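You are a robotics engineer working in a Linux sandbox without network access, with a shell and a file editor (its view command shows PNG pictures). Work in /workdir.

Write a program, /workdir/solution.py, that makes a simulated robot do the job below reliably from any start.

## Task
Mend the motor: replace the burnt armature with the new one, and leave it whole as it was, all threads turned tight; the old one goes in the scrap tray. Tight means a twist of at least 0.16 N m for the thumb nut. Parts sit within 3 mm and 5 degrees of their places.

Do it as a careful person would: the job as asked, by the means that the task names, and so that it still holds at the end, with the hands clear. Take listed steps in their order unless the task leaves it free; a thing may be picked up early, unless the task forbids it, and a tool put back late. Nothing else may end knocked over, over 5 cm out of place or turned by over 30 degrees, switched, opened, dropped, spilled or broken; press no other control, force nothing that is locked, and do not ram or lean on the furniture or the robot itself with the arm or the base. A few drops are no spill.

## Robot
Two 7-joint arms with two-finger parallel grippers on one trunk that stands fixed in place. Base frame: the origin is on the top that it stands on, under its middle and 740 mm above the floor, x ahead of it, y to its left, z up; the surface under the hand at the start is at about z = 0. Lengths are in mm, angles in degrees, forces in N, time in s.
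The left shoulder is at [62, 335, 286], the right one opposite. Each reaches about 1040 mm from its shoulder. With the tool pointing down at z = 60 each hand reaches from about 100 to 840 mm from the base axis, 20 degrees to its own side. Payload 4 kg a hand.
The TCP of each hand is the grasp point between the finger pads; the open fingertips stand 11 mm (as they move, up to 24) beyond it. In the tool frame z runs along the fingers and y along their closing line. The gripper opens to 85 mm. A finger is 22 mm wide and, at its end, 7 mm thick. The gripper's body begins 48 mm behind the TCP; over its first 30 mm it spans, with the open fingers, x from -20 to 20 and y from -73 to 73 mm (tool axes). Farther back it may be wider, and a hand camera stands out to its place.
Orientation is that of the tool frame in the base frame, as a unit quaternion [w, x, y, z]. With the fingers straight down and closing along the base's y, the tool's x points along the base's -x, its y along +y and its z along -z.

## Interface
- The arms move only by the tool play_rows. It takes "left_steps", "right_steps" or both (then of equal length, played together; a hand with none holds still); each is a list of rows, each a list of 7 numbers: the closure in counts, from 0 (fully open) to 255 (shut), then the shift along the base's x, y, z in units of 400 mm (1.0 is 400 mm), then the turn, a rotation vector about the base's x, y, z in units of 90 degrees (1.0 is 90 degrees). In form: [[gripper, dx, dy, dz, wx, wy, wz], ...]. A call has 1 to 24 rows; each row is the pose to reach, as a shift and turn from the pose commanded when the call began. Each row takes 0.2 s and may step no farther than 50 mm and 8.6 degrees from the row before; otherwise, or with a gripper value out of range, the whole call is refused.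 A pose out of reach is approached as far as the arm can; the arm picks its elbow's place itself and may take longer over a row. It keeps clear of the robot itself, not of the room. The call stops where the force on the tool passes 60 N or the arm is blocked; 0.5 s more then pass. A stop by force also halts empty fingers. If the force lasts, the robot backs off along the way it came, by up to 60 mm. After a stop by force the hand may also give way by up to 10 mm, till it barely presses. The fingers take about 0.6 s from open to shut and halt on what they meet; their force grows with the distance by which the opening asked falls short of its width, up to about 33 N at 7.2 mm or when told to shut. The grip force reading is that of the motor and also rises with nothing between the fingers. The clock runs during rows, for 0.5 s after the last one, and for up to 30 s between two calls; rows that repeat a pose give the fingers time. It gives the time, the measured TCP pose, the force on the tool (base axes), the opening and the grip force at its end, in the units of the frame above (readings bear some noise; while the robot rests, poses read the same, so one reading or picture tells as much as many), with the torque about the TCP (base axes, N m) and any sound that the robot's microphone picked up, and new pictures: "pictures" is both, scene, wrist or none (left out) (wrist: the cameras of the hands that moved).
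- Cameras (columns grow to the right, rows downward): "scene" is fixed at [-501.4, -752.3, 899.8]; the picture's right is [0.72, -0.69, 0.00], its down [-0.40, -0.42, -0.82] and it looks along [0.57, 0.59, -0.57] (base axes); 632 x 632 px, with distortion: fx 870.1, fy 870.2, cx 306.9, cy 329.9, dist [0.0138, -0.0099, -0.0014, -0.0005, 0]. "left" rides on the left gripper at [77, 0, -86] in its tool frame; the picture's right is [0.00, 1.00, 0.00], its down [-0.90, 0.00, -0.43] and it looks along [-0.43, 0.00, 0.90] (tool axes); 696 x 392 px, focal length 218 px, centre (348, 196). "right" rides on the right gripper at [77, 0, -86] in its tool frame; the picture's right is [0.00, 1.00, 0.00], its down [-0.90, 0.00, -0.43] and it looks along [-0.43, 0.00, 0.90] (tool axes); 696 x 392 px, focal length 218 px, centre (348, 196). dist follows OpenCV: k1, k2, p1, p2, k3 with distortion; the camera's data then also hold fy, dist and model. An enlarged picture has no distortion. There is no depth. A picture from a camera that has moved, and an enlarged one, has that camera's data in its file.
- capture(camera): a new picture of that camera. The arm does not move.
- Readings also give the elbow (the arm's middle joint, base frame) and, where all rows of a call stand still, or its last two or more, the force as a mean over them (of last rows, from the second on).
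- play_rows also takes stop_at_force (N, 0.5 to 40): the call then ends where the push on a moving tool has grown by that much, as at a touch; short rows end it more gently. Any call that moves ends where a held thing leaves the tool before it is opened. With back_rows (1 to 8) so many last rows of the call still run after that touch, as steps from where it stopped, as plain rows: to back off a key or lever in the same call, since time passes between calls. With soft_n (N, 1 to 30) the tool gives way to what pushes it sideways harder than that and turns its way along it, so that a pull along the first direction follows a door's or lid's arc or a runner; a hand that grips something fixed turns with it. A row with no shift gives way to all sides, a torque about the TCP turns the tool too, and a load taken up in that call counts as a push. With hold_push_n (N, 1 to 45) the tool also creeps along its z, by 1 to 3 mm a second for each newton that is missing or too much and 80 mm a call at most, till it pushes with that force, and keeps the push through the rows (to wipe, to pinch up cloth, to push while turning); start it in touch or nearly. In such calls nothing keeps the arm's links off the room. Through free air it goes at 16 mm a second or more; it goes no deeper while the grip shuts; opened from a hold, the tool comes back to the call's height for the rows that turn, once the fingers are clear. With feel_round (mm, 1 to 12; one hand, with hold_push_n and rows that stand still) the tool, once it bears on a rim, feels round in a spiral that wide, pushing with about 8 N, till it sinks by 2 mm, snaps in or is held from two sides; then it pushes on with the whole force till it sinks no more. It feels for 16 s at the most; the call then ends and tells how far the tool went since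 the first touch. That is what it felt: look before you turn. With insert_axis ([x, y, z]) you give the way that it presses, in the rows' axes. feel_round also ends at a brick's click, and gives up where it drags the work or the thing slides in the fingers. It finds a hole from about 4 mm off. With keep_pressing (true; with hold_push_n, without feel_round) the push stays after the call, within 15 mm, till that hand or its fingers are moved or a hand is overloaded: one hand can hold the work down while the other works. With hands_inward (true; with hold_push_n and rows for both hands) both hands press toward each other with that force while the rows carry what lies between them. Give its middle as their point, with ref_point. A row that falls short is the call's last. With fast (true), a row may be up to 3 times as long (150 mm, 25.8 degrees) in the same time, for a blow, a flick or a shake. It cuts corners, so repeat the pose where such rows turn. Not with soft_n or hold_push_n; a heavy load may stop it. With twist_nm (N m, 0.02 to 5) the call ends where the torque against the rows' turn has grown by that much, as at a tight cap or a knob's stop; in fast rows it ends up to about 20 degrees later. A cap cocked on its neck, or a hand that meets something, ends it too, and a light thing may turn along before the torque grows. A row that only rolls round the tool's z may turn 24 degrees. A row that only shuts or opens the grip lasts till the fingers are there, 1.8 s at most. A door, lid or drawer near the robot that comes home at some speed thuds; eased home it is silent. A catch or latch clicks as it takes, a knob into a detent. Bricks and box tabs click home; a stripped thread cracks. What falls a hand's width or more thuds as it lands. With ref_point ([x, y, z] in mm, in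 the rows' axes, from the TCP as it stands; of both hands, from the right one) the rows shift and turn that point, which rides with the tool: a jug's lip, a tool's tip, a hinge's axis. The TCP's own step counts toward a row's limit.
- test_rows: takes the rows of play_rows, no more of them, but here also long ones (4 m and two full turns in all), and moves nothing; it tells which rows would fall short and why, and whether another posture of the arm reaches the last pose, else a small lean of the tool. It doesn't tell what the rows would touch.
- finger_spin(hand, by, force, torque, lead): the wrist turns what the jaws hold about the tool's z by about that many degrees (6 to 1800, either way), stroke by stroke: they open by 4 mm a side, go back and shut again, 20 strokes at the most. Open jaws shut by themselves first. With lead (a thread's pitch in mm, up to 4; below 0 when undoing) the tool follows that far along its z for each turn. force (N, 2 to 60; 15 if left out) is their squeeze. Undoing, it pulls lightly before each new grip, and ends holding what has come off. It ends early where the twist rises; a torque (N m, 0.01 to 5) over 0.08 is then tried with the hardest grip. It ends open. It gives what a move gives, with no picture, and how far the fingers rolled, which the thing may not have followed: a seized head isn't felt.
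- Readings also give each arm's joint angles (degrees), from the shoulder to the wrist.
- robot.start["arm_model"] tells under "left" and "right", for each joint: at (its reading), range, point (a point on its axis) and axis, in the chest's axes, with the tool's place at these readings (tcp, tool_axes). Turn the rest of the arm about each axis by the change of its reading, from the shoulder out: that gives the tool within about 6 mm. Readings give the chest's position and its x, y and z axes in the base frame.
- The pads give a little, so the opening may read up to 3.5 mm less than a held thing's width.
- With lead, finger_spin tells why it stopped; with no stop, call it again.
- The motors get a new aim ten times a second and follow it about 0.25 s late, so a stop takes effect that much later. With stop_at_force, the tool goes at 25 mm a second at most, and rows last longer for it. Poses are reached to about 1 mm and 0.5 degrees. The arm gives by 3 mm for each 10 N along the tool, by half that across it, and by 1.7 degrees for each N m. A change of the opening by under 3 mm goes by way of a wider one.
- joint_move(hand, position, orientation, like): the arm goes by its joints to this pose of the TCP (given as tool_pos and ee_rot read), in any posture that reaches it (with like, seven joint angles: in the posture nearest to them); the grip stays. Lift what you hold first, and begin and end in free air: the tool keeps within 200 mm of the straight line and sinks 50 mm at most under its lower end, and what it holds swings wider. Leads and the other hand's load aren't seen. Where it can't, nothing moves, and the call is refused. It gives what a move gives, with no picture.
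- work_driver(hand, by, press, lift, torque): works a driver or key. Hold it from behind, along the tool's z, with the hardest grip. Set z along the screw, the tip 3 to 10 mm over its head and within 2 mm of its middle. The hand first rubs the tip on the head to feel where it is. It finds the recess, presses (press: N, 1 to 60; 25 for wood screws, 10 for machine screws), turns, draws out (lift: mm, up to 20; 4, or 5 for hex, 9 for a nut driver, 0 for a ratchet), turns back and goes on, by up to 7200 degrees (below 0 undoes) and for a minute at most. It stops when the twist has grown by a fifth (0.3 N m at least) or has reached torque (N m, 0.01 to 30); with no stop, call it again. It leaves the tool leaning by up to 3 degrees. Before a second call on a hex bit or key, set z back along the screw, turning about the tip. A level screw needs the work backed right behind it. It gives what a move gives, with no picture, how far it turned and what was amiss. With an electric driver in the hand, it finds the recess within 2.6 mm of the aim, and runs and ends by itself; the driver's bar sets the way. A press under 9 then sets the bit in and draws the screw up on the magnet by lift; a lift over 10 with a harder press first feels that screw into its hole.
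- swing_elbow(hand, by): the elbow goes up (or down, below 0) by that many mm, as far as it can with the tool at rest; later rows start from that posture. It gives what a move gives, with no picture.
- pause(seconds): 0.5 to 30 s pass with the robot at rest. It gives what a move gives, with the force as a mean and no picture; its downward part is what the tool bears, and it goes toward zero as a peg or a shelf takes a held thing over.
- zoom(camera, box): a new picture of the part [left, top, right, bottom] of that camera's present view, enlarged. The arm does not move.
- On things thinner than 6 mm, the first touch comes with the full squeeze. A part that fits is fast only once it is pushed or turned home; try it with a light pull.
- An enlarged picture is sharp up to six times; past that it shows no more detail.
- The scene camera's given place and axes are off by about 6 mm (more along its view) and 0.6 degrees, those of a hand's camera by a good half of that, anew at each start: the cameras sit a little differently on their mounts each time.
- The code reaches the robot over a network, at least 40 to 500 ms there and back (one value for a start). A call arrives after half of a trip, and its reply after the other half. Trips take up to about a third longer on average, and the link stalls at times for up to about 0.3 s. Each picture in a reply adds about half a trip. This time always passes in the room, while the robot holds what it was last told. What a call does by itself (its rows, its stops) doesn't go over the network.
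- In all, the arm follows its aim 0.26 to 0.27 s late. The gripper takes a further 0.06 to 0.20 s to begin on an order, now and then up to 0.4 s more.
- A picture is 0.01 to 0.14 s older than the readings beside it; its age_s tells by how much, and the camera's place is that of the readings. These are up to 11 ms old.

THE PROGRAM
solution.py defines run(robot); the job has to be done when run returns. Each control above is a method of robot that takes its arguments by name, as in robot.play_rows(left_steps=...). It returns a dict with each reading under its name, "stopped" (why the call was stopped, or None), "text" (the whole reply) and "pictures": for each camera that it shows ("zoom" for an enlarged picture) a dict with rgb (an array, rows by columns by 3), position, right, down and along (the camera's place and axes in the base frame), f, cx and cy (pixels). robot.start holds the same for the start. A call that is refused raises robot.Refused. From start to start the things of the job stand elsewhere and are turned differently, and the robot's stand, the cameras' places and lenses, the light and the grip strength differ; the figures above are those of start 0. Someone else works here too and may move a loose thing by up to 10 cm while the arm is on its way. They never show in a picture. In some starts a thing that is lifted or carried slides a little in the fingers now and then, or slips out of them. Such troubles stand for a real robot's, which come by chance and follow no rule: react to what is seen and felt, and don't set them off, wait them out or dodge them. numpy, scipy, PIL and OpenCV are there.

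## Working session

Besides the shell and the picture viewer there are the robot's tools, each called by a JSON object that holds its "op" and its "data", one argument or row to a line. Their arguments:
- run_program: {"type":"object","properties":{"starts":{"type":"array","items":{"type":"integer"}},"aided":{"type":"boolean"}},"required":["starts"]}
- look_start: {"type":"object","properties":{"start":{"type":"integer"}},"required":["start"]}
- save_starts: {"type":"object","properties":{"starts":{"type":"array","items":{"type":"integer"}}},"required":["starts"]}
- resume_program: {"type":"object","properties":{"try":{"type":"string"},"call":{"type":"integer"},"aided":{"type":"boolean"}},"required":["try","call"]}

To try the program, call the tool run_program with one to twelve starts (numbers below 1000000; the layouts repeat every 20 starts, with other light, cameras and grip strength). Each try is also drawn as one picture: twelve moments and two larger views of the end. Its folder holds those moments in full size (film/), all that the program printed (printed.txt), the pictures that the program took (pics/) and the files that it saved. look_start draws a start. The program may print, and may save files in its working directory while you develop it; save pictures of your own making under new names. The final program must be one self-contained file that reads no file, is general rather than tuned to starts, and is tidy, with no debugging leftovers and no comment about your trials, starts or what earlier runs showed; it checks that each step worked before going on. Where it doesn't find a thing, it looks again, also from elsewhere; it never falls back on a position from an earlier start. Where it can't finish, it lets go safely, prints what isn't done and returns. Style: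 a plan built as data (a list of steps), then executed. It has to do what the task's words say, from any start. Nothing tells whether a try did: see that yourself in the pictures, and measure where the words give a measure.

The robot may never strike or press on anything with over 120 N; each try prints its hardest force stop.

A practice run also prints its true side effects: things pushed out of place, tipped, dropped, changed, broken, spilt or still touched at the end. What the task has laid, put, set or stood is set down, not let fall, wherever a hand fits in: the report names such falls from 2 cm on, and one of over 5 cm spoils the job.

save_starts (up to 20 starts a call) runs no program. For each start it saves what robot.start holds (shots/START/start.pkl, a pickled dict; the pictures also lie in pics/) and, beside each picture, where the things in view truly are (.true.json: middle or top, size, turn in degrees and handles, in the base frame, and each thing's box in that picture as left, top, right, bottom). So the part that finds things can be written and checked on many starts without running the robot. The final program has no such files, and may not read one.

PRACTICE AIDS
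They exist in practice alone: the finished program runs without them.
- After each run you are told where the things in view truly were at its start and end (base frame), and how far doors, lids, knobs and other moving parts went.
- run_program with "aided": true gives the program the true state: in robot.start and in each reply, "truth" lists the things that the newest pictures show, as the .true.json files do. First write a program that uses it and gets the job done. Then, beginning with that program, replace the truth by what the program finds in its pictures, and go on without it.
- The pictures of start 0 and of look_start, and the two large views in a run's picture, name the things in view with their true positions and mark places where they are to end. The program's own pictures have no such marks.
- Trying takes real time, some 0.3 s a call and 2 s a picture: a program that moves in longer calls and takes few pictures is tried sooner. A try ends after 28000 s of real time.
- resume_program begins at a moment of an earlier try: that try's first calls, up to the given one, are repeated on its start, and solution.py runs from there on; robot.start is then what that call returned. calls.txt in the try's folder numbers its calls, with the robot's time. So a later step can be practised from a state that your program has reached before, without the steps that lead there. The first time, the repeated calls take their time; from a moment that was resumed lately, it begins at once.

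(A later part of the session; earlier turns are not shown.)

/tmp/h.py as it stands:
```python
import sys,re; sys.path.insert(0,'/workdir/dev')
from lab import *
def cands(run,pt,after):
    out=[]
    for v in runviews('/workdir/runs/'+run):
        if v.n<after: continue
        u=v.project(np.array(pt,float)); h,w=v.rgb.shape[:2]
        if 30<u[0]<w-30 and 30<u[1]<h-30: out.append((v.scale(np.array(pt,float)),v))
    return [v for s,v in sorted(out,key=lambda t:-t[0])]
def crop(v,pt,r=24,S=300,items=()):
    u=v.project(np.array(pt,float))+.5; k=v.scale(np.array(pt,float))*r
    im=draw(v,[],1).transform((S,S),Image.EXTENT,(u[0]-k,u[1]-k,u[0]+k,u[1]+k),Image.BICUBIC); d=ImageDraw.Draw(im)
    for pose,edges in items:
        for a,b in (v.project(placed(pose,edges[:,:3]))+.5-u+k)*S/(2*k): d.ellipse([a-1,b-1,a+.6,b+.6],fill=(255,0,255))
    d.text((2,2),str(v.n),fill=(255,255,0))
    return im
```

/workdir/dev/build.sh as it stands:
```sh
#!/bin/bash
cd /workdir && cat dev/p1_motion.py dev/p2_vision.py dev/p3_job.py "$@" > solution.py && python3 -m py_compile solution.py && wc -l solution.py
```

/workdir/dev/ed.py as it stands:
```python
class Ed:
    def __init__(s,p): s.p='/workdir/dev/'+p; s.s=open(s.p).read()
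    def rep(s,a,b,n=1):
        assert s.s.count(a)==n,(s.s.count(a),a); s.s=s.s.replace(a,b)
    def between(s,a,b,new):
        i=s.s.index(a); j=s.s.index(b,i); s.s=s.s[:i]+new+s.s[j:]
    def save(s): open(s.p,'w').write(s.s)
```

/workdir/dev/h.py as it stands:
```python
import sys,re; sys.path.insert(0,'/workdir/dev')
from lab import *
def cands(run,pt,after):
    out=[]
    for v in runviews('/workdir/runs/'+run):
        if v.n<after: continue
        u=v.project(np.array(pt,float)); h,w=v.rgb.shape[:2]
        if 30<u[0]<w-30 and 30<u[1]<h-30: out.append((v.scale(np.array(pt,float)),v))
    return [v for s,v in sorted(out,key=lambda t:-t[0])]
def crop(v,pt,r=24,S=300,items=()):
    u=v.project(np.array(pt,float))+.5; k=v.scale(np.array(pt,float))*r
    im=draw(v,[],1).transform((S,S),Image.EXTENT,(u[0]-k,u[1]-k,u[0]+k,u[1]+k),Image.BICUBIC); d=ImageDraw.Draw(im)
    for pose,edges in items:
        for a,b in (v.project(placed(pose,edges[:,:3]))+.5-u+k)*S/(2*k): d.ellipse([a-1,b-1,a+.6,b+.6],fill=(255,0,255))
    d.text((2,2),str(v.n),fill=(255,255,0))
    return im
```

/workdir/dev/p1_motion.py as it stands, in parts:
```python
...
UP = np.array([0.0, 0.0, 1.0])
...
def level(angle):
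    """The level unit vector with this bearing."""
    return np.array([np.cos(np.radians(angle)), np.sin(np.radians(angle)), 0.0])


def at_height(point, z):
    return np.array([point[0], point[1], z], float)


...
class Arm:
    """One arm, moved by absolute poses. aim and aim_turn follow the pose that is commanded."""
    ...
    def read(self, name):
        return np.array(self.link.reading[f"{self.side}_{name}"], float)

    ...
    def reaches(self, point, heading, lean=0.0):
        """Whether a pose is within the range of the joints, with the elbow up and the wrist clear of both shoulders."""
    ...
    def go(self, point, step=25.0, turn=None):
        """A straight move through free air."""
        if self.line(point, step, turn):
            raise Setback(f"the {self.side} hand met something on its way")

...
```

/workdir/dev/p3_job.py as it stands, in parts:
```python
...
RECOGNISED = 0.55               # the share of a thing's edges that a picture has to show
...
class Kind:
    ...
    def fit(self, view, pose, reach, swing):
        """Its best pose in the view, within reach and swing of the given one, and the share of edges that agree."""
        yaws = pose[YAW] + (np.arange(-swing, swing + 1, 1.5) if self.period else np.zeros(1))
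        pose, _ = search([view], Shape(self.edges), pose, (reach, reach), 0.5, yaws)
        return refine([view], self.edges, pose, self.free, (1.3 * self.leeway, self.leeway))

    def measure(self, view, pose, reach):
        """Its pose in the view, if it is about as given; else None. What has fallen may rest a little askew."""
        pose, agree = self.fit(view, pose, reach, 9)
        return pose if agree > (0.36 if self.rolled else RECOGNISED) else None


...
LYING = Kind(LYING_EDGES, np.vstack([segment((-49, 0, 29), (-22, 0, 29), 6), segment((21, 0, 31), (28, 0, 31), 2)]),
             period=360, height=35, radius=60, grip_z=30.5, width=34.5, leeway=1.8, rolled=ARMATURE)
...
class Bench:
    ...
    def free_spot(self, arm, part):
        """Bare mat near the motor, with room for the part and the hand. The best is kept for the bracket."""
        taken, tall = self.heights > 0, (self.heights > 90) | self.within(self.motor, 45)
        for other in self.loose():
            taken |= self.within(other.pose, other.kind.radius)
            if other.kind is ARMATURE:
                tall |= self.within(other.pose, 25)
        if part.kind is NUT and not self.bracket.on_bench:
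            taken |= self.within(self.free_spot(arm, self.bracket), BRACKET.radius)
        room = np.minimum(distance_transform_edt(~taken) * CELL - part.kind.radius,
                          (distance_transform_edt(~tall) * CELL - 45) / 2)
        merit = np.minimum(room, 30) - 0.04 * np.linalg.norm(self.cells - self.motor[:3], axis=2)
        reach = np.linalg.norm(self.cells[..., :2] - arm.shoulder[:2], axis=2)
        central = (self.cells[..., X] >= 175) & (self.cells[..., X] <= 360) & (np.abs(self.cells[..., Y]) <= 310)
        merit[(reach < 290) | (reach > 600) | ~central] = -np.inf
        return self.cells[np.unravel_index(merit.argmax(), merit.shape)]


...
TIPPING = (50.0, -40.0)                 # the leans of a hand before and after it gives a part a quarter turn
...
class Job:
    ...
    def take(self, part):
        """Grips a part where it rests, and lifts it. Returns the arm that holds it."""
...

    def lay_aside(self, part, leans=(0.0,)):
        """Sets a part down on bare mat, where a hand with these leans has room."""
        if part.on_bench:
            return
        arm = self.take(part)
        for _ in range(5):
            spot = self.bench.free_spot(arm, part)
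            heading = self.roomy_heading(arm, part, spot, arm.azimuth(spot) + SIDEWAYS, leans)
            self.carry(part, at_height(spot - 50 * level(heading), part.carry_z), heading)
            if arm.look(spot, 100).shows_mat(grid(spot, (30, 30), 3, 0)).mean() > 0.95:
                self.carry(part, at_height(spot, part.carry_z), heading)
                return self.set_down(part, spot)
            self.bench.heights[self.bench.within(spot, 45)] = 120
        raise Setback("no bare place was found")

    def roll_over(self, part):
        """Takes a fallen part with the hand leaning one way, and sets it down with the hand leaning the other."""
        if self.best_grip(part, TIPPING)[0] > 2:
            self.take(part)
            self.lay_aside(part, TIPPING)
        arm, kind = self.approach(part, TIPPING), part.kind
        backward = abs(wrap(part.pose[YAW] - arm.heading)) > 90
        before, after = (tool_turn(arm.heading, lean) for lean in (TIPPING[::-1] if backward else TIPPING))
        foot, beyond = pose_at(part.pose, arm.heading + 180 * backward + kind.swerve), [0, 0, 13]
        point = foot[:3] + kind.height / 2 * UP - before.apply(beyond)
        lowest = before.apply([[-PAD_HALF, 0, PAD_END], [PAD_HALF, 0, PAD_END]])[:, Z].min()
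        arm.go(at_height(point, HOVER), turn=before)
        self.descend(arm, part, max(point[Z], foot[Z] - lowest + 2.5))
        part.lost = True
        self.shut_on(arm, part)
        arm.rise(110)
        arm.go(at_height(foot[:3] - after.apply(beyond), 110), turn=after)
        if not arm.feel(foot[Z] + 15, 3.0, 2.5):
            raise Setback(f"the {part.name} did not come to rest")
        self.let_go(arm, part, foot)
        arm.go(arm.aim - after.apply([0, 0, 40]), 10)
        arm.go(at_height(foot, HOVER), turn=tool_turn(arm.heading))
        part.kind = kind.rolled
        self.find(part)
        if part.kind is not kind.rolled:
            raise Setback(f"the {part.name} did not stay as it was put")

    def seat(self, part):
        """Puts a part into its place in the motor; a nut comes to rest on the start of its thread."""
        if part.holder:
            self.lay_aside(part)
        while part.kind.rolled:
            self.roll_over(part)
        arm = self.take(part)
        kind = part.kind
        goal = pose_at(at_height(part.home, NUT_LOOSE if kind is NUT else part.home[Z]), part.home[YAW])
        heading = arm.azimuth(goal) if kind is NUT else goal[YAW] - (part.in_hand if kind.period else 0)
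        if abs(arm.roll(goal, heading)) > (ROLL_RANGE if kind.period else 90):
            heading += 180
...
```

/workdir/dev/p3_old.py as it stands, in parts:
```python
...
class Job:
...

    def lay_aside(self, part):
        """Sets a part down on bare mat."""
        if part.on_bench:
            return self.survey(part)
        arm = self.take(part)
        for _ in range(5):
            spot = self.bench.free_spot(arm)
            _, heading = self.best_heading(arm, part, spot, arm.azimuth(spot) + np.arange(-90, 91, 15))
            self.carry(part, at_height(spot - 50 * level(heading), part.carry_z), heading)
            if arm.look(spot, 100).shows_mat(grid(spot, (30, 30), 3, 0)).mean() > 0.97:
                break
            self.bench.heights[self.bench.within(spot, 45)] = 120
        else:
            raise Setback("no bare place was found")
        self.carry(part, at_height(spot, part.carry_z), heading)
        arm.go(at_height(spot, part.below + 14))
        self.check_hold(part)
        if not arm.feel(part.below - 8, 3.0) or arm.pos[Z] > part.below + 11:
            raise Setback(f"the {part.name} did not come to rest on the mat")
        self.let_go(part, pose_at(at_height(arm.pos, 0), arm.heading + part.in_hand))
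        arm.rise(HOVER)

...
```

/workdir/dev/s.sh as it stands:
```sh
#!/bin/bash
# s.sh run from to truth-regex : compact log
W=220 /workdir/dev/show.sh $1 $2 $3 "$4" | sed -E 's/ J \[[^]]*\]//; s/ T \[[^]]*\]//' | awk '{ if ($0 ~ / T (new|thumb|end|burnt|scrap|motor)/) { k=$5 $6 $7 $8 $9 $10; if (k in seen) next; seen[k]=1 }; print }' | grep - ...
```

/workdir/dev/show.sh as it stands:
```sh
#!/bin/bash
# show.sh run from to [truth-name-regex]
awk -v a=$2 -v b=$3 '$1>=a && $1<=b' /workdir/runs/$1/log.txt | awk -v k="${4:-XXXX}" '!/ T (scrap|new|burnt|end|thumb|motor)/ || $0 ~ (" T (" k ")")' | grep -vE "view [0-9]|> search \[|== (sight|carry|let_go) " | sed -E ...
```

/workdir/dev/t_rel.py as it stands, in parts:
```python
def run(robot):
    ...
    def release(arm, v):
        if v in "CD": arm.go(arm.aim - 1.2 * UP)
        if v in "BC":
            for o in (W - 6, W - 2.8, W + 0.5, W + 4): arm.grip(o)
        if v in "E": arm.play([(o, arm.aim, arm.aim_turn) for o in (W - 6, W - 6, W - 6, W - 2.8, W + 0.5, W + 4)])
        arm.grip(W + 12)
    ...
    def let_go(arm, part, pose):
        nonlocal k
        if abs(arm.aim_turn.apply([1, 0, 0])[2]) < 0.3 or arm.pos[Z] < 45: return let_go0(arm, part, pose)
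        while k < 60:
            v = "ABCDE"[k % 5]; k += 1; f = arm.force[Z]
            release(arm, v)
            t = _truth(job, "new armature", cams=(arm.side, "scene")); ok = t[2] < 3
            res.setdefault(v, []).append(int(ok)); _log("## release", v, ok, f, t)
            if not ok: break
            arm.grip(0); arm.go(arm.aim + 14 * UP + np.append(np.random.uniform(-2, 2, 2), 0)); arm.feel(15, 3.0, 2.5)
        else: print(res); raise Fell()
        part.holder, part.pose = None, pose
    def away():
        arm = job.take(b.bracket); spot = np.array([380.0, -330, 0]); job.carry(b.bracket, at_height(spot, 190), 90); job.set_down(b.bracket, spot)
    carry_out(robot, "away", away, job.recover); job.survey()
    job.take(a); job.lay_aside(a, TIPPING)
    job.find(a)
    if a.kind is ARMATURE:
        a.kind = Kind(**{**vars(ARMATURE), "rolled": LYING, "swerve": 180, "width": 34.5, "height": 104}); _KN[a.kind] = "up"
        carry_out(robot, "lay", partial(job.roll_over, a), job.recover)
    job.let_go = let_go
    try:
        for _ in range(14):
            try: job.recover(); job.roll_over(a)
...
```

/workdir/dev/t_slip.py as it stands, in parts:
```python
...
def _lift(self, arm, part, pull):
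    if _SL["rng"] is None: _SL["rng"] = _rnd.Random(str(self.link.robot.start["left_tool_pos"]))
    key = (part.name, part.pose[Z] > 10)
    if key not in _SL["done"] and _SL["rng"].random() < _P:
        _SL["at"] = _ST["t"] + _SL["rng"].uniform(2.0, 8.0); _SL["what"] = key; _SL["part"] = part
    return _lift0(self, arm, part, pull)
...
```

```bash
cd /workdir && cat > /tmp/a.py <<'EOF'
exec(open('/workdir/dev/h.py').read())
a=Arm.__new__(Arm); a.shoulder=np.array([62,-335,286.])
for az in (20,60):
  for r in range(280,641,40):
    p=a.shoulder+r*level(az)
    print(az,r,''.join('#' if all(a.reaches(at_height(p,z),az+roll,l) for z in (28,190) for l in TIPPING) and a.reaches(at_height(p,190),az+roll) else '.' for roll in range(-180,181,15)))
EOF
python3 /tmp/a.py; C=130 dev/s.sh 033_start73 120 136 "new" | grep -v best_grip | head -50
```

```text
20 280 .....###.........###.....
20 320 .....####.......####.....
20 360 .....####.......####.....
20 400 .....#####.....#####.....
20 440 .....######...######.....
20 480 ....######.....######....
20 520 .....####.......####.....
20 560 .....####.......####.....
20 600 .....###.........###.....
20 640 ......#...........#......
60 280 .....###.........###.....
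60 320 .....####.......####.....
60 360 .....####.......####.....
60 400 ......####.....#.###.....
60 440 .......####...##..##.....
60 480 .......###.....#...##....
60 520 ........#................
60 560 .........................
60 600 .........................
60 640 .........................
 120 639.7 T new armature [372, -149, 17] -169.0 90
 120 639.7 > refine [[383.27, -143.77, 0, 100.49], 0.35]
 120 639.7 > refine [[372.12, -141.89, 0, 100.8], 0.89]
 120 639.7 found new armature LYING [372.1, -141.9, 0, 100.8]
 120 639.7 !! roll_over Setback('the new armature did not stay as it was put')
 120 639.7 ## the new armature did not stay as it was put
 120 639.7 == recover []
 120 639.7 == roll_over ['new armature']
 121 643.4 r 13 [372, -142, 190.2] F [0, 0.1, -0.2] gap 51.0 0.0 
 122 643.4 > refine [[371.1, -141.92, 0, 100.85], 0.91]
 123 644.6 r 1 [370.9, -141.6, 190.1] F [-0.5, 0, 0.6] gap 51.0 0.0 
 123 644.6 == descend ['right', 'new armature', '']
 124 650.0 r 24 6.0 [370.5, -142.2, 93.9] F [0.1, -0.9, 0.8] gap 51.0 0.0 
 124 650.0 T new armature [405, -212, 17] 26.0 90
 125 652.1 r 7 6.0 [371.4, -141.8, 66.3] F [0.2, 0.1, -0.4] gap 51.0 0.0 
 126 652.1 > refine [[373.75, -148.88, 0, 108.99], 0.36]
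 126 652.1 == descend ['right', 'new armature', '']
 127 655.1 r 10 6.0 [371, -141.7, 30] F [0.9, -1.3, 0.3] gap 51.0 0.1 
 128 655.1 > refine [[375.8, -152.3, 0, 113.85], 0.43]
 129 656.7 r 3 [376.2, -151.8, 29.7] F [-0.2, 0.3, 0.1] gap 51.0 0.0 
 130 657.5 r 1 [375.8, -152.6, 29.9] F [-0.2, -1.2, 0.2] gap 51.0 0.0 
 131 658.9 r 1 [375.8, -152.6, 29.8] F [0.1, 0.4, 0.6] gap 38.8 0.0 
 131 658.9 == shut_on ['right', 'new armature']
 132 660.2 r 1 [375.9, -152.2, 30.7] F [0.2, 0.1, 0.1] gap 8.2 41.3 
 132 660.2 T new armature [405, -212, 17] 28.0 90
 132 660.2 !! shut_on Setback('the fingers closed to 8 mm on the new armature')
 132 660.2 ## the fingers closed to 8 mm on the new armature
 132 660.2 == recover []
 133 661.4 r 1 [376, -152.5, 30.1] F [0, -0.6, 0.4] gap 34.5 0.0 
 133 661.4 T new armature [404, -212, 17] 28.0 90
 134 665.4 r 16 [375.9, -151.9, 190.3] F [0.1, 0, 0.3] gap 34.5 0.1 
 134 665.4 == roll_over ['new armature']
 135 666.7 r 3 [376, -151.6, 189.9] F [0.5, -0.4, -0.1] gap 50.3 0.0 
 136 666.7 > refine [[376.85, -153.28, 0, 121.43], 0.31]
 136 666.7 !! sight Setback('the new armature is not where it was')
 136 666.7 ## the new armature is not where it was
 136 666.7 == recover []
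```

```bash
cd /workdir && python3 - <<'EOF'
exec(open('/workdir/dev/ed.py').read())
e=Ed('p3_job.py')
e.rep('''        """Its pose in the view, if it is about as given; else None. What has fallen may rest a little askew."""
        pose, agree = self.fit(view, pose, reach, 9)
        return pose if agree > (0.36 if self.rolled else RECOGNISED) else None
''','''        """Its pose in the view, if it is about as given; else None."""
        pose, agree = self.fit(view, pose, reach, 9)
        return pose if agree > RECOGNISED else None
''')
e.rep("merit[(reach < 290) | (reach > 600) | ~central]","merit[(reach < 290) | (reach > (480 if part.kind.rolled else 600)) | ~central]")
e.rep('''    def lay_aside(self, part, leans=(0.0,)):
        """Sets a part down on bare mat, where a hand with these leans has room."""''','''    def lay_aside(self, part):
        """Sets a part down on bare mat; one that has fallen over, where there is room to set it right."""''')
e.rep('''        arm = self.take(part)
        for _ in range(5):
''','''        arm, leans = self.take(part), TIPPING if part.kind.rolled else (0.0,)
        for _ in range(5):
''')
e.rep("self.lay_aside(part, TIPPING)","self.lay_aside(part)")
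e.save()
e=Ed('t_rel.py')
e.rep("job.lay_aside(a, TIPPING)","job.lay_aside(a)")
e.rep('''        if v in "CD": arm.go(arm.aim - 1.2 * UP)
''','''        if v in "CD": arm.go(arm.aim - 1.5 * UP)
        if v == "F": arm.go(arm.aim + 3 * UP)
        if v == "G": arm.go(arm.aim + 7 * UP)
''')
e.rep('"ABCDE"[k % 5]','"FGD"[k % 3]')
e.save()
EOF
dev/build.sh dev/hook.py dev/t_rel.py
```

```text
1400 solution.py
```

{"op": "resume_program", "data": {
  "try": "028_start73",
  "call": 143,
  "aided": true
}}

```text
start 73: the program ran to its end; ended at 687 s after 234 calls; force stops 0; side effects: mr armature is still touched; picture: runs/034_start73/film.png
truly, at the start (base frame, mm): new armature middle [131.0, -37.0, 59.0], turned 41.0 degrees; end bracket middle [200.0, -60.0, 129.0], turned -90.0 degrees; thumb nut middle [200.0, -24.0, 139.0], turned -90.0 degrees; thumb nut middle [200.0, -96.0, 139.0], turned -90.0 degrees; burnt armature middle [200.0, -60.0, 75.0], turned -90.0 degrees; scrap tray top [280.0, 86.0, 4.0], turned -97.0 degrees; motor leaflet middle [565.0, 25.0, 133.0], turned -92.0 degrees; wooden armature block middle [210.0, -215.0, 14.0], turned -90.0 degrees; drill motor middle [350.0, 305.0, 53.0], turned 90.0 degrees; scrap tray middle [280.0, 86.0, 14.0], turned -97.0 degrees
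truly, at the end (base frame, mm): new armature middle [157.0, -62.0, 179.0], turned -88.0 degrees; end bracket middle [381.0, -328.0, 7.0], turned -90.0 degrees; thumb nut middle [350.0, -238.0, 7.0], turned 17.0 degrees; thumb nut middle [351.0, -185.0, 7.0], turned 142.0 degrees; burnt armature middle [200.0, -60.0, 75.0], turned -90.0 degrees; scrap tray top [280.0, 86.0, 4.0], turned -97.0 degrees; wooden armature block middle [210.0, -215.0, 14.0], turned -90.0 degrees; scrap tray middle [280.0, 86.0, 14.0], turned -97.0 degrees; gearbox leaflet middle [549.0, 480.0, 133.0], turned -90.0 degrees; drill motor middle [350.0, 305.0, 53.0], turned 90.0 degrees; planet carrier middle [190.0, 265.0, 28.0], turned 115.0 degrees; planet carrier middle [270.0, 265.0, 28.0], turned 140.0 degrees; thrust washer middle [270.0, 345.0, 27.0], turned 90.0 degrees; wooden parts board middle [270.0, 305.0, 28.0], turned -90.0 degrees; motor leaflet middle [565.0, 25.0, 133.0], turned -92.0 degrees; ring gear middle [335.0, 605.0, 22.0], turned 90.0 degrees
{}
```

```bash
cd /workdir && grep -E "##|found" runs/034_start73/log.txt | cut -c1-150 | head -12; C=190 dev/s.sh 034_start73 48 110 "new" | grep -v "best_grip\|refine" | head -60
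```

```text
   1  417.5 #### STEP away
  56  501.4    found new armature ARMATURE [343.9, -95.6, 0.0, 39.5]
  56  501.4 #### STEP lay
  73  540.5    found new armature LYING [338.8, -97.8, 0.0, 279.0]
  95  569.9 !! lay_aside Setback('no bare place was found')
  95  569.9 !! roll_over Setback('no bare place was found')
  95  569.9 ## no bare place was found
 105  588.8 !! lay_aside Setback('no bare place was found')
 105  588.8 !! roll_over Setback('no bare place was found')
 105  588.8 ## no bare place was found
 116  602.0 !! lay_aside Setback('no bare place was found')
 116  602.0 !! roll_over Setback('no bare place was found')
 48 489.5 T new armature [306, -128, 221] 80.0 0
 49 490.9 r 2 [345.5, -94, 273.9] F [0.1, -0.5, -2.8] gap 22.7 41.4 
 49 490.9 T new armature [345, -94, 222] 80.0 0
 49 490.9 == set_down ['new armature', '']
 50 492.7 r 6 [343.2, -95.6, 131.2] F [0.2, -0.1, -2.7] gap 22.7 42.2 
 50 492.7 T new armature [343, -96, 79] 80.0 0
 51 496.5 r 19 3.0 [343.6, -95.6, 111.8] F [-0.1, 0.1, -2.4] gap 22.7 42.0 stopped in row 16 (right hand): the force on the tool changed by as much as was asked; the 
 51 496.5 T new armature [344, -96, 59] 80.0 0
 52 497.6 r 1 [343.7, -95.5, 111.8] F [-0.5, 0.4, 0.2] gap 35.2 0.1 
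 53 499.1 r 4 [343.5, -95.1, 189.6] F [-0.3, 0.4, -0.4] gap 35.2 0.0 
 53 499.1 == find ['new armature']
 54 500.4 r 3 [342.3, -94, 298.9] F [0.1, 1, -0.9] gap 35.2 0.0 
 55 501.4 r 2 [342.1, -95.1, 298.3] F [0.1, -0.5, 0.6] gap 35.2 0.0 
 56 501.4 found new armature ARMATURE [343.9, -95.6, 0, 39.5]
 56 501.4 #### STEP lay
 56 501.4 == roll_over ['new armature']
 57 504.8 r 11 [343.9, -96.2, 190] F [0.4, 0.1, -0.6] gap 51.4 0.0 
 59 506.0 r 1 [343.8, -96.3, 190.1] F [-0.1, 0.2, 0.2] gap 51.4 0.1 
 60 508.5 r 9 [345.3, -104.5, 190.5] F [-0.4, -1.3, -0.1] gap 51.4 0.0 
 60 508.5 == descend ['right', 'new armature', '']
 61 514.0 r 24 6.0 [345.7, -105.6, 95.7] F [-0.1, 0, 0.5] gap 51.4 0.0 
 62 516.6 r 9 6.0 [344.7, -105.6, 60.6] F [0.3, -0.1, 0.1] gap 51.4 0.1 
 62 516.6 == shut_on ['right', 'new armature']
 63 518.2 r 1 [344.7, -105.7, 60.8] F [-0.2, -0.1, 0.3] gap 34.2 42.3 
 63 518.2 T new armature [343, -96, 59] 80.0 0
 64 519.3 r 2 [344, -105.9, 108] F [0.1, 0.1, -3.8] gap 34.2 42.2 
 64 519.3 T new armature [343, -96, 106] 80.0 0
 65 523.1 r 16 [341.9, -87.6, 110.5] F [-1.2, -0.3, -4.1] gap 34.2 41.3 
 65 523.1 T new armature [342, -89, 100] 4.0 92
 66 528.6 r 24 3.0 [342.9, -87.5, 50.4] F [-1.3, 0.1, -2.8] gap 34.2 41.6 
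 66 528.6 T new armature [343, -89, 40] 4.0 92
 67 531.5 r 14 3.0 [341.9, -87.9, 28.4] F [0.6, 0, -3.9] gap 34.2 41.7 stopped in row 11 (right hand): the force on the tool changed by as much as was asked; the 
 67 531.5 T new armature [342, -90, 18] 5.0 92
 68 532.8 r 1 [342, -87.9, 28.6] F [0.7, -0.1, -0.2] gap 46.6 0.4 
 68 532.8 T new armature [349, -89, 17] -171.0 90
 69 534.2 r 4 [337.5, -61.7, 58.7] F [-0.6, 0.2, -0.2] gap 46.6 0.1 
 69 534.2 T new armature [337, -91, 17] 9.0 90
 70 536.3 r 7 [343, -97.1, 188.9] F [0.1, 0.3, -0.2] gap 46.6 0.1 
 70 536.3 == find ['new armature']
 71 537.6 r 3 [342.6, -94.8, 297.9] F [0.5, 0.7, -0.4] gap 46.6 0.1 
 72 540.5 r 11 [344, -96.2, 298.8] F [0.9, -0.1, 0] gap 46.6 0.1 
 73 540.5 found new armature LYING [338.8, -97.8, 0, 279]
 73 540.5 == recover []
 73 540.5 == roll_over ['new armature']
 74 543.8 r 11 [338.5, -98.2, 189.4] F [0.2, 0.7, 0.3] gap 50.7 0.1 
 76 544.9 r 1 [338.2, -97.6, 189.9] F [1.4, -0.1, 0.6] gap 50.7 0.0 
 76 544.9 == descend ['right', 'new armature', '']
 77 550.6 r 24 6.0 [338.5, -97.9, 94.7] F [-0.4, 0.1, 0.1] gap 50.7 0.0 
 78 552.7 r 7 6.0 [338, -97.9, 67.8] F [-0.1, 0, 0.3] gap 50.7 0.1 
 79 552.7 == descend ['right', 'new armature', '']
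 80 555.7 r 10 6.0 [338.5, -97.7, 30.2] F [0.3, -0.3, 0.4] gap 50.7 0.1 
 82 556.9 r 1 [338.4, -99, 30.6] F [0, -0.5, -0.7] gap 50.7 0.0 
 83 558.0 r 1 [338.4, -98.9, 30.6] F [-0.3, 0.3, 0] gap 38.6 0.1 
 83 558.0 == shut_on ['right', 'new armature']
 84 559.1 r 1 [338.2, -99, 30.7] F [-0.8, 0.3, 0.7] gap 34.6 41.7 
 84 559.1 == lift ['right', 'new armature', '']
 85 561.2 r 7 [338.3, -98.6, 193.4] F [-0.2, -0.6, -3.6] gap 34.6 42.3 
 85 561.2 T new armature [337, -91, 180] 9.0 90
 85 561.2 == lay_aside ['new armature']
 85 561.2 == roomy_heading ['right', 'new armature', '', '', '']
```

```bash
cd /workdir && python3 - <<'EOF'
exec(open('/workdir/dev/ed.py').read())
e=Ed('p3_job.py')
e.rep('''        arm, leans = self.take(part), TIPPING if part.kind.rolled else (0.0,)
''','''        arm = self.take(part)
        leans, stand_off = (TIPPING, 90) if part.kind.rolled else ((0.0,), 50)
''')
e.rep("spot - 50 * level(heading)","spot - stand_off * level(heading)")
e.save()
EOF
dev/build.sh dev/hook.py dev/t_rel.py
```

```text
1401 solution.py
```

{"op": "resume_program", "data": {
  "try": "028_start73",
  "call": 143,
  "aided": true
}}

```text
start 73: the program ran to its end; ended at 1896 s after 880 calls; force stops 0; side effects: none; picture: runs/035_start73/film.png
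truly, at the start (base frame, mm): new armature middle [131.0, -37.0, 59.0], turned 41.0 degrees; end bracket middle [200.0, -60.0, 129.0], turned -90.0 degrees; thumb nut middle [200.0, -24.0, 139.0], turned -90.0 degrees; thumb nut middle [200.0, -96.0, 139.0], turned -90.0 degrees; burnt armature middle [200.0, -60.0, 75.0], turned -90.0 degrees; scrap tray top [280.0, 86.0, 4.0], turned -97.0 degrees; motor leaflet middle [565.0, 25.0, 133.0], turned -92.0 degrees; wooden armature block middle [210.0, -215.0, 14.0], turned -90.0 degrees; drill motor middle [350.0, 305.0, 53.0], turned 90.0 degrees; scrap tray middle [280.0, 86.0, 14.0], turned -97.0 degrees
truly, at the end (base frame, mm): new armature middle [262.0, -31.0, 17.0], turned -139.0 degrees; end bracket middle [379.0, -329.0, 7.0], turned -90.0 degrees; thumb nut middle [350.0, -245.0, 7.0], turned 11.0 degrees; thumb nut middle [671.0, -356.0, 12.0], turned -39.0 degrees; burnt armature middle [200.0, -60.0, 75.0], turned -90.0 degrees; scrap tray top [280.0, 87.0, 4.0], turned -97.0 degrees; scrap tray middle [280.0, 87.0, 14.0], turned -97.0 degrees; wooden armature block middle [210.0, -215.0, 14.0], turned -90.0 degrees; motor leaflet middle [565.0, 25.0, 133.0], turned -92.0 degrees; planet carrier middle [270.0, 265.0, 28.0], turned 140.0 degrees; planet carrier middle [190.0, 265.0, 28.0], turned 115.0 degrees; gearbox leaflet middle [549.0, 480.0, 133.0], turned -90.0 degrees; wooden parts board middle [270.0, 305.0, 28.0], turned -90.0 degrees; drill motor middle [350.0, 305.0, 53.0], turned 90.0 degrees; thrust washer middle [270.0, 345.0, 27.0], turned 90.0 degrees; output spindle middle [190.0, 345.0, 43.0], turned 90.0 degrees
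{'F': [1, 1, 1, 1, 1, 1, 1, 1, 1, 0, 1, 1, 1, 1, 0, 1, 1, 0], 'G': [1, 1, 1, 1, 1, 1, 0, 1, 1, 1, 1, 1, 1, 1, 1, 1, 0], 'D': [1, 1, 0, 1, 1, 1, 1, 1, 1, 1, 1, 0, 1, 1, 1, 0, 1]}
```

```bash
cd /workdir && grep -E "## |found" runs/035_start73/log.txt | cut -c1-120 | awk '/release/{ if ($6=="True") {printf "%s(%s) ", $5, $NF; next} } {print}' | cut -c1-260
```

```text
   1  417.5 #### STEP away
  49  496.0    found new armature ARMATURE [345.7, -94.4, 0.0, 39.4]
  49  496.0 #### STEP lay
  66  534.7    found new armature LYING [348.2, -95.5, 0.0, 279.0]
  72  546.8 ## the new armature is not where it was
  86  579.2    found new armature LYING [319.6, -30.1, 0.0, 297.5]
 111  627.0 ## the hand met something at the new armature
F(0)) G(0)) D(0)) F(0)) G(0)) D(0)) F(0)) G(0))  203  764.0 ## release D False -2.8 ([331.0, -190.0, 18.0], 34.0, 90)
 218  797.1    found new armature LYING [325.0, -184.7, 0.0, 126.3]
 218  797.1 ## the new armature did not stay as it was put
F(0)) G(0)) D(0)) F(0)) G(0)) D(0)) F(0)) G(0)) D(0)) F(0))  320  934.1 ## release G False 0.1 ([383.0, -150.0, 17.0], 15.0, 90)
 335  967.2    found new armature LYING [381.7, -141.4, 0.0, 105.4]
 335  967.2 ## the new armature did not stay as it was put
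D(0)) F(0)) G(1)) D(0)) F(0)) G(0)) D(0))  417 1083.2 ## release F False -4.4 ([380.0, -108.0, 17.0], 45.0, 90)
 432 1119.3    found new armature LYING [374.0, -102.9, 0.0, 135.7]
 432 1119.3 ## the new armature did not stay as it was put
G(0)) D(0)) F(0)) G(0)) D(0)) F(0)) G(0))  513 1236.9 ## release D False -2.9 ([345.0, -189.0, 17.0], 40.0, 90)
 530 1277.2    found new armature LYING [340.6, -182.8, 0.0, 129.6]
 530 1277.2 ## the new armature did not stay as it was put
F(0)) G(0)) D(0)) F(0)) G(0)) D(0))  609 1391.6 ## release F False -3.7 ([393.0, -118.0, 20.0], 33.0, 94)
 624 1428.4    found new armature LYING [397.8, -125.0, 0.0, 128.2]
 624 1428.4 ## the new armature did not stay as it was put
G(0)) D(0)) F(0)) G(0))  689 1529.2 ## release D False -2.0 ([370.0, -124.0, 18.0], 30.0, 91)
 704 1564.8    found new armature LYING [366.3, -116.1, 0.0, 120.1]
 704 1564.8 ## the new armature did not stay as it was put
 725 1599.9 ## the new armature is not where it was
 739 1632.0    found new armature LYING [306.5, -137.1, 0.0, 99.5]
F(0))  783 1706.2 ## release G False -3.0 ([356.0, -74.0, 57.0], 7.0, 19)
 798 1742.0    found new armature LYING [355.4, -122.6, 0.0, 83.5]
 798 1742.0 ## the new armature did not stay as it was put
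D(0))  842 1816.9 ## release F False -2.5 ([312.0, -27.0, 58.0], 19.0, 14)
 857 1851.3    found new armature LYING [267.7, -35.4, 0.0, -50.0]
 857 1851.3 ## the new armature did not stay as it was put
 864 1865.6 ## the hand met something at the new armature
 872 1880.5 ## the hand met something at the new armature
 880 1895.9 ## the hand met something at the new armature
```

```bash
cd /workdir
for f in runs/0{17,18,19,20,21,22,23,24,25,27,28}_*/log.txt; do [ -f $f ] && awk -v f=$f '/== (lift|take|unscrew) /{t0=$2; w=$0} /left the tool/{ match($0,/\[[^]]*\] F/); print f, $1, "dt", $2-t0, substr($0,RSTART,RLENGTH-2), substr(w, index(w,"==")) }' $f; done | sed 's/runs\///; s/\/log.txt//' | cut -c1-130
```

```text
017_start40 222 dt 2.7 [331.2, 18.1, 189.6] == lift ['right', 'first nut']
017_start42 192 dt 1.8 [189.0, -197.7, 229.8] == lift ['left', 'new armature']
021_start42 8 dt 175.8 [373.0, 8.2, 64.0] 
024_start69 108 dt 3.8 [200.5, -23.7, 176.9] == lift ['right', 'second nut', '']
024_start69 242 dt 5.1 [289.0, -131.0, 274.3] == lift ['right', 'new armature', '']
025_start42 11 dt 181.8 [348.0, -31.7, 132.5] 
027_start40 112 dt 4 [372.6, 126.6, 189.0] == take ['second nut']
027_start40 213 dt 2.2 [124.2, -171.1, 243.1] == lift ['left', 'new armature', '']
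027_start40 371 dt 2.2 [126.2, -174.1, 241.5] == lift ['left', 'new armature', '']
027_start66 205 dt 2.2 [233.0, -159.5, 253.7] == lift ['right', 'new armature', '']
027_start66 218 dt 1.9 [291.0, -29.7, 145.7] == lift ['right', 'first nut', '']
027_start69 305 dt 2.6 [347.6, 98.4, 185.0] == lift ['right', 'first nut', '']
028_start72 222 dt 30.8 [353.0, -195.3, 110.8] == take ['first nut']
```

```bash
cd /workdir && sed -i 's/uniform(2.0, 8.0)/uniform(1.0, 4.0)/' dev/t_slip.py && dev/build.sh dev/hook.py dev/t_slip.py
```

```text
1392 solution.py
```

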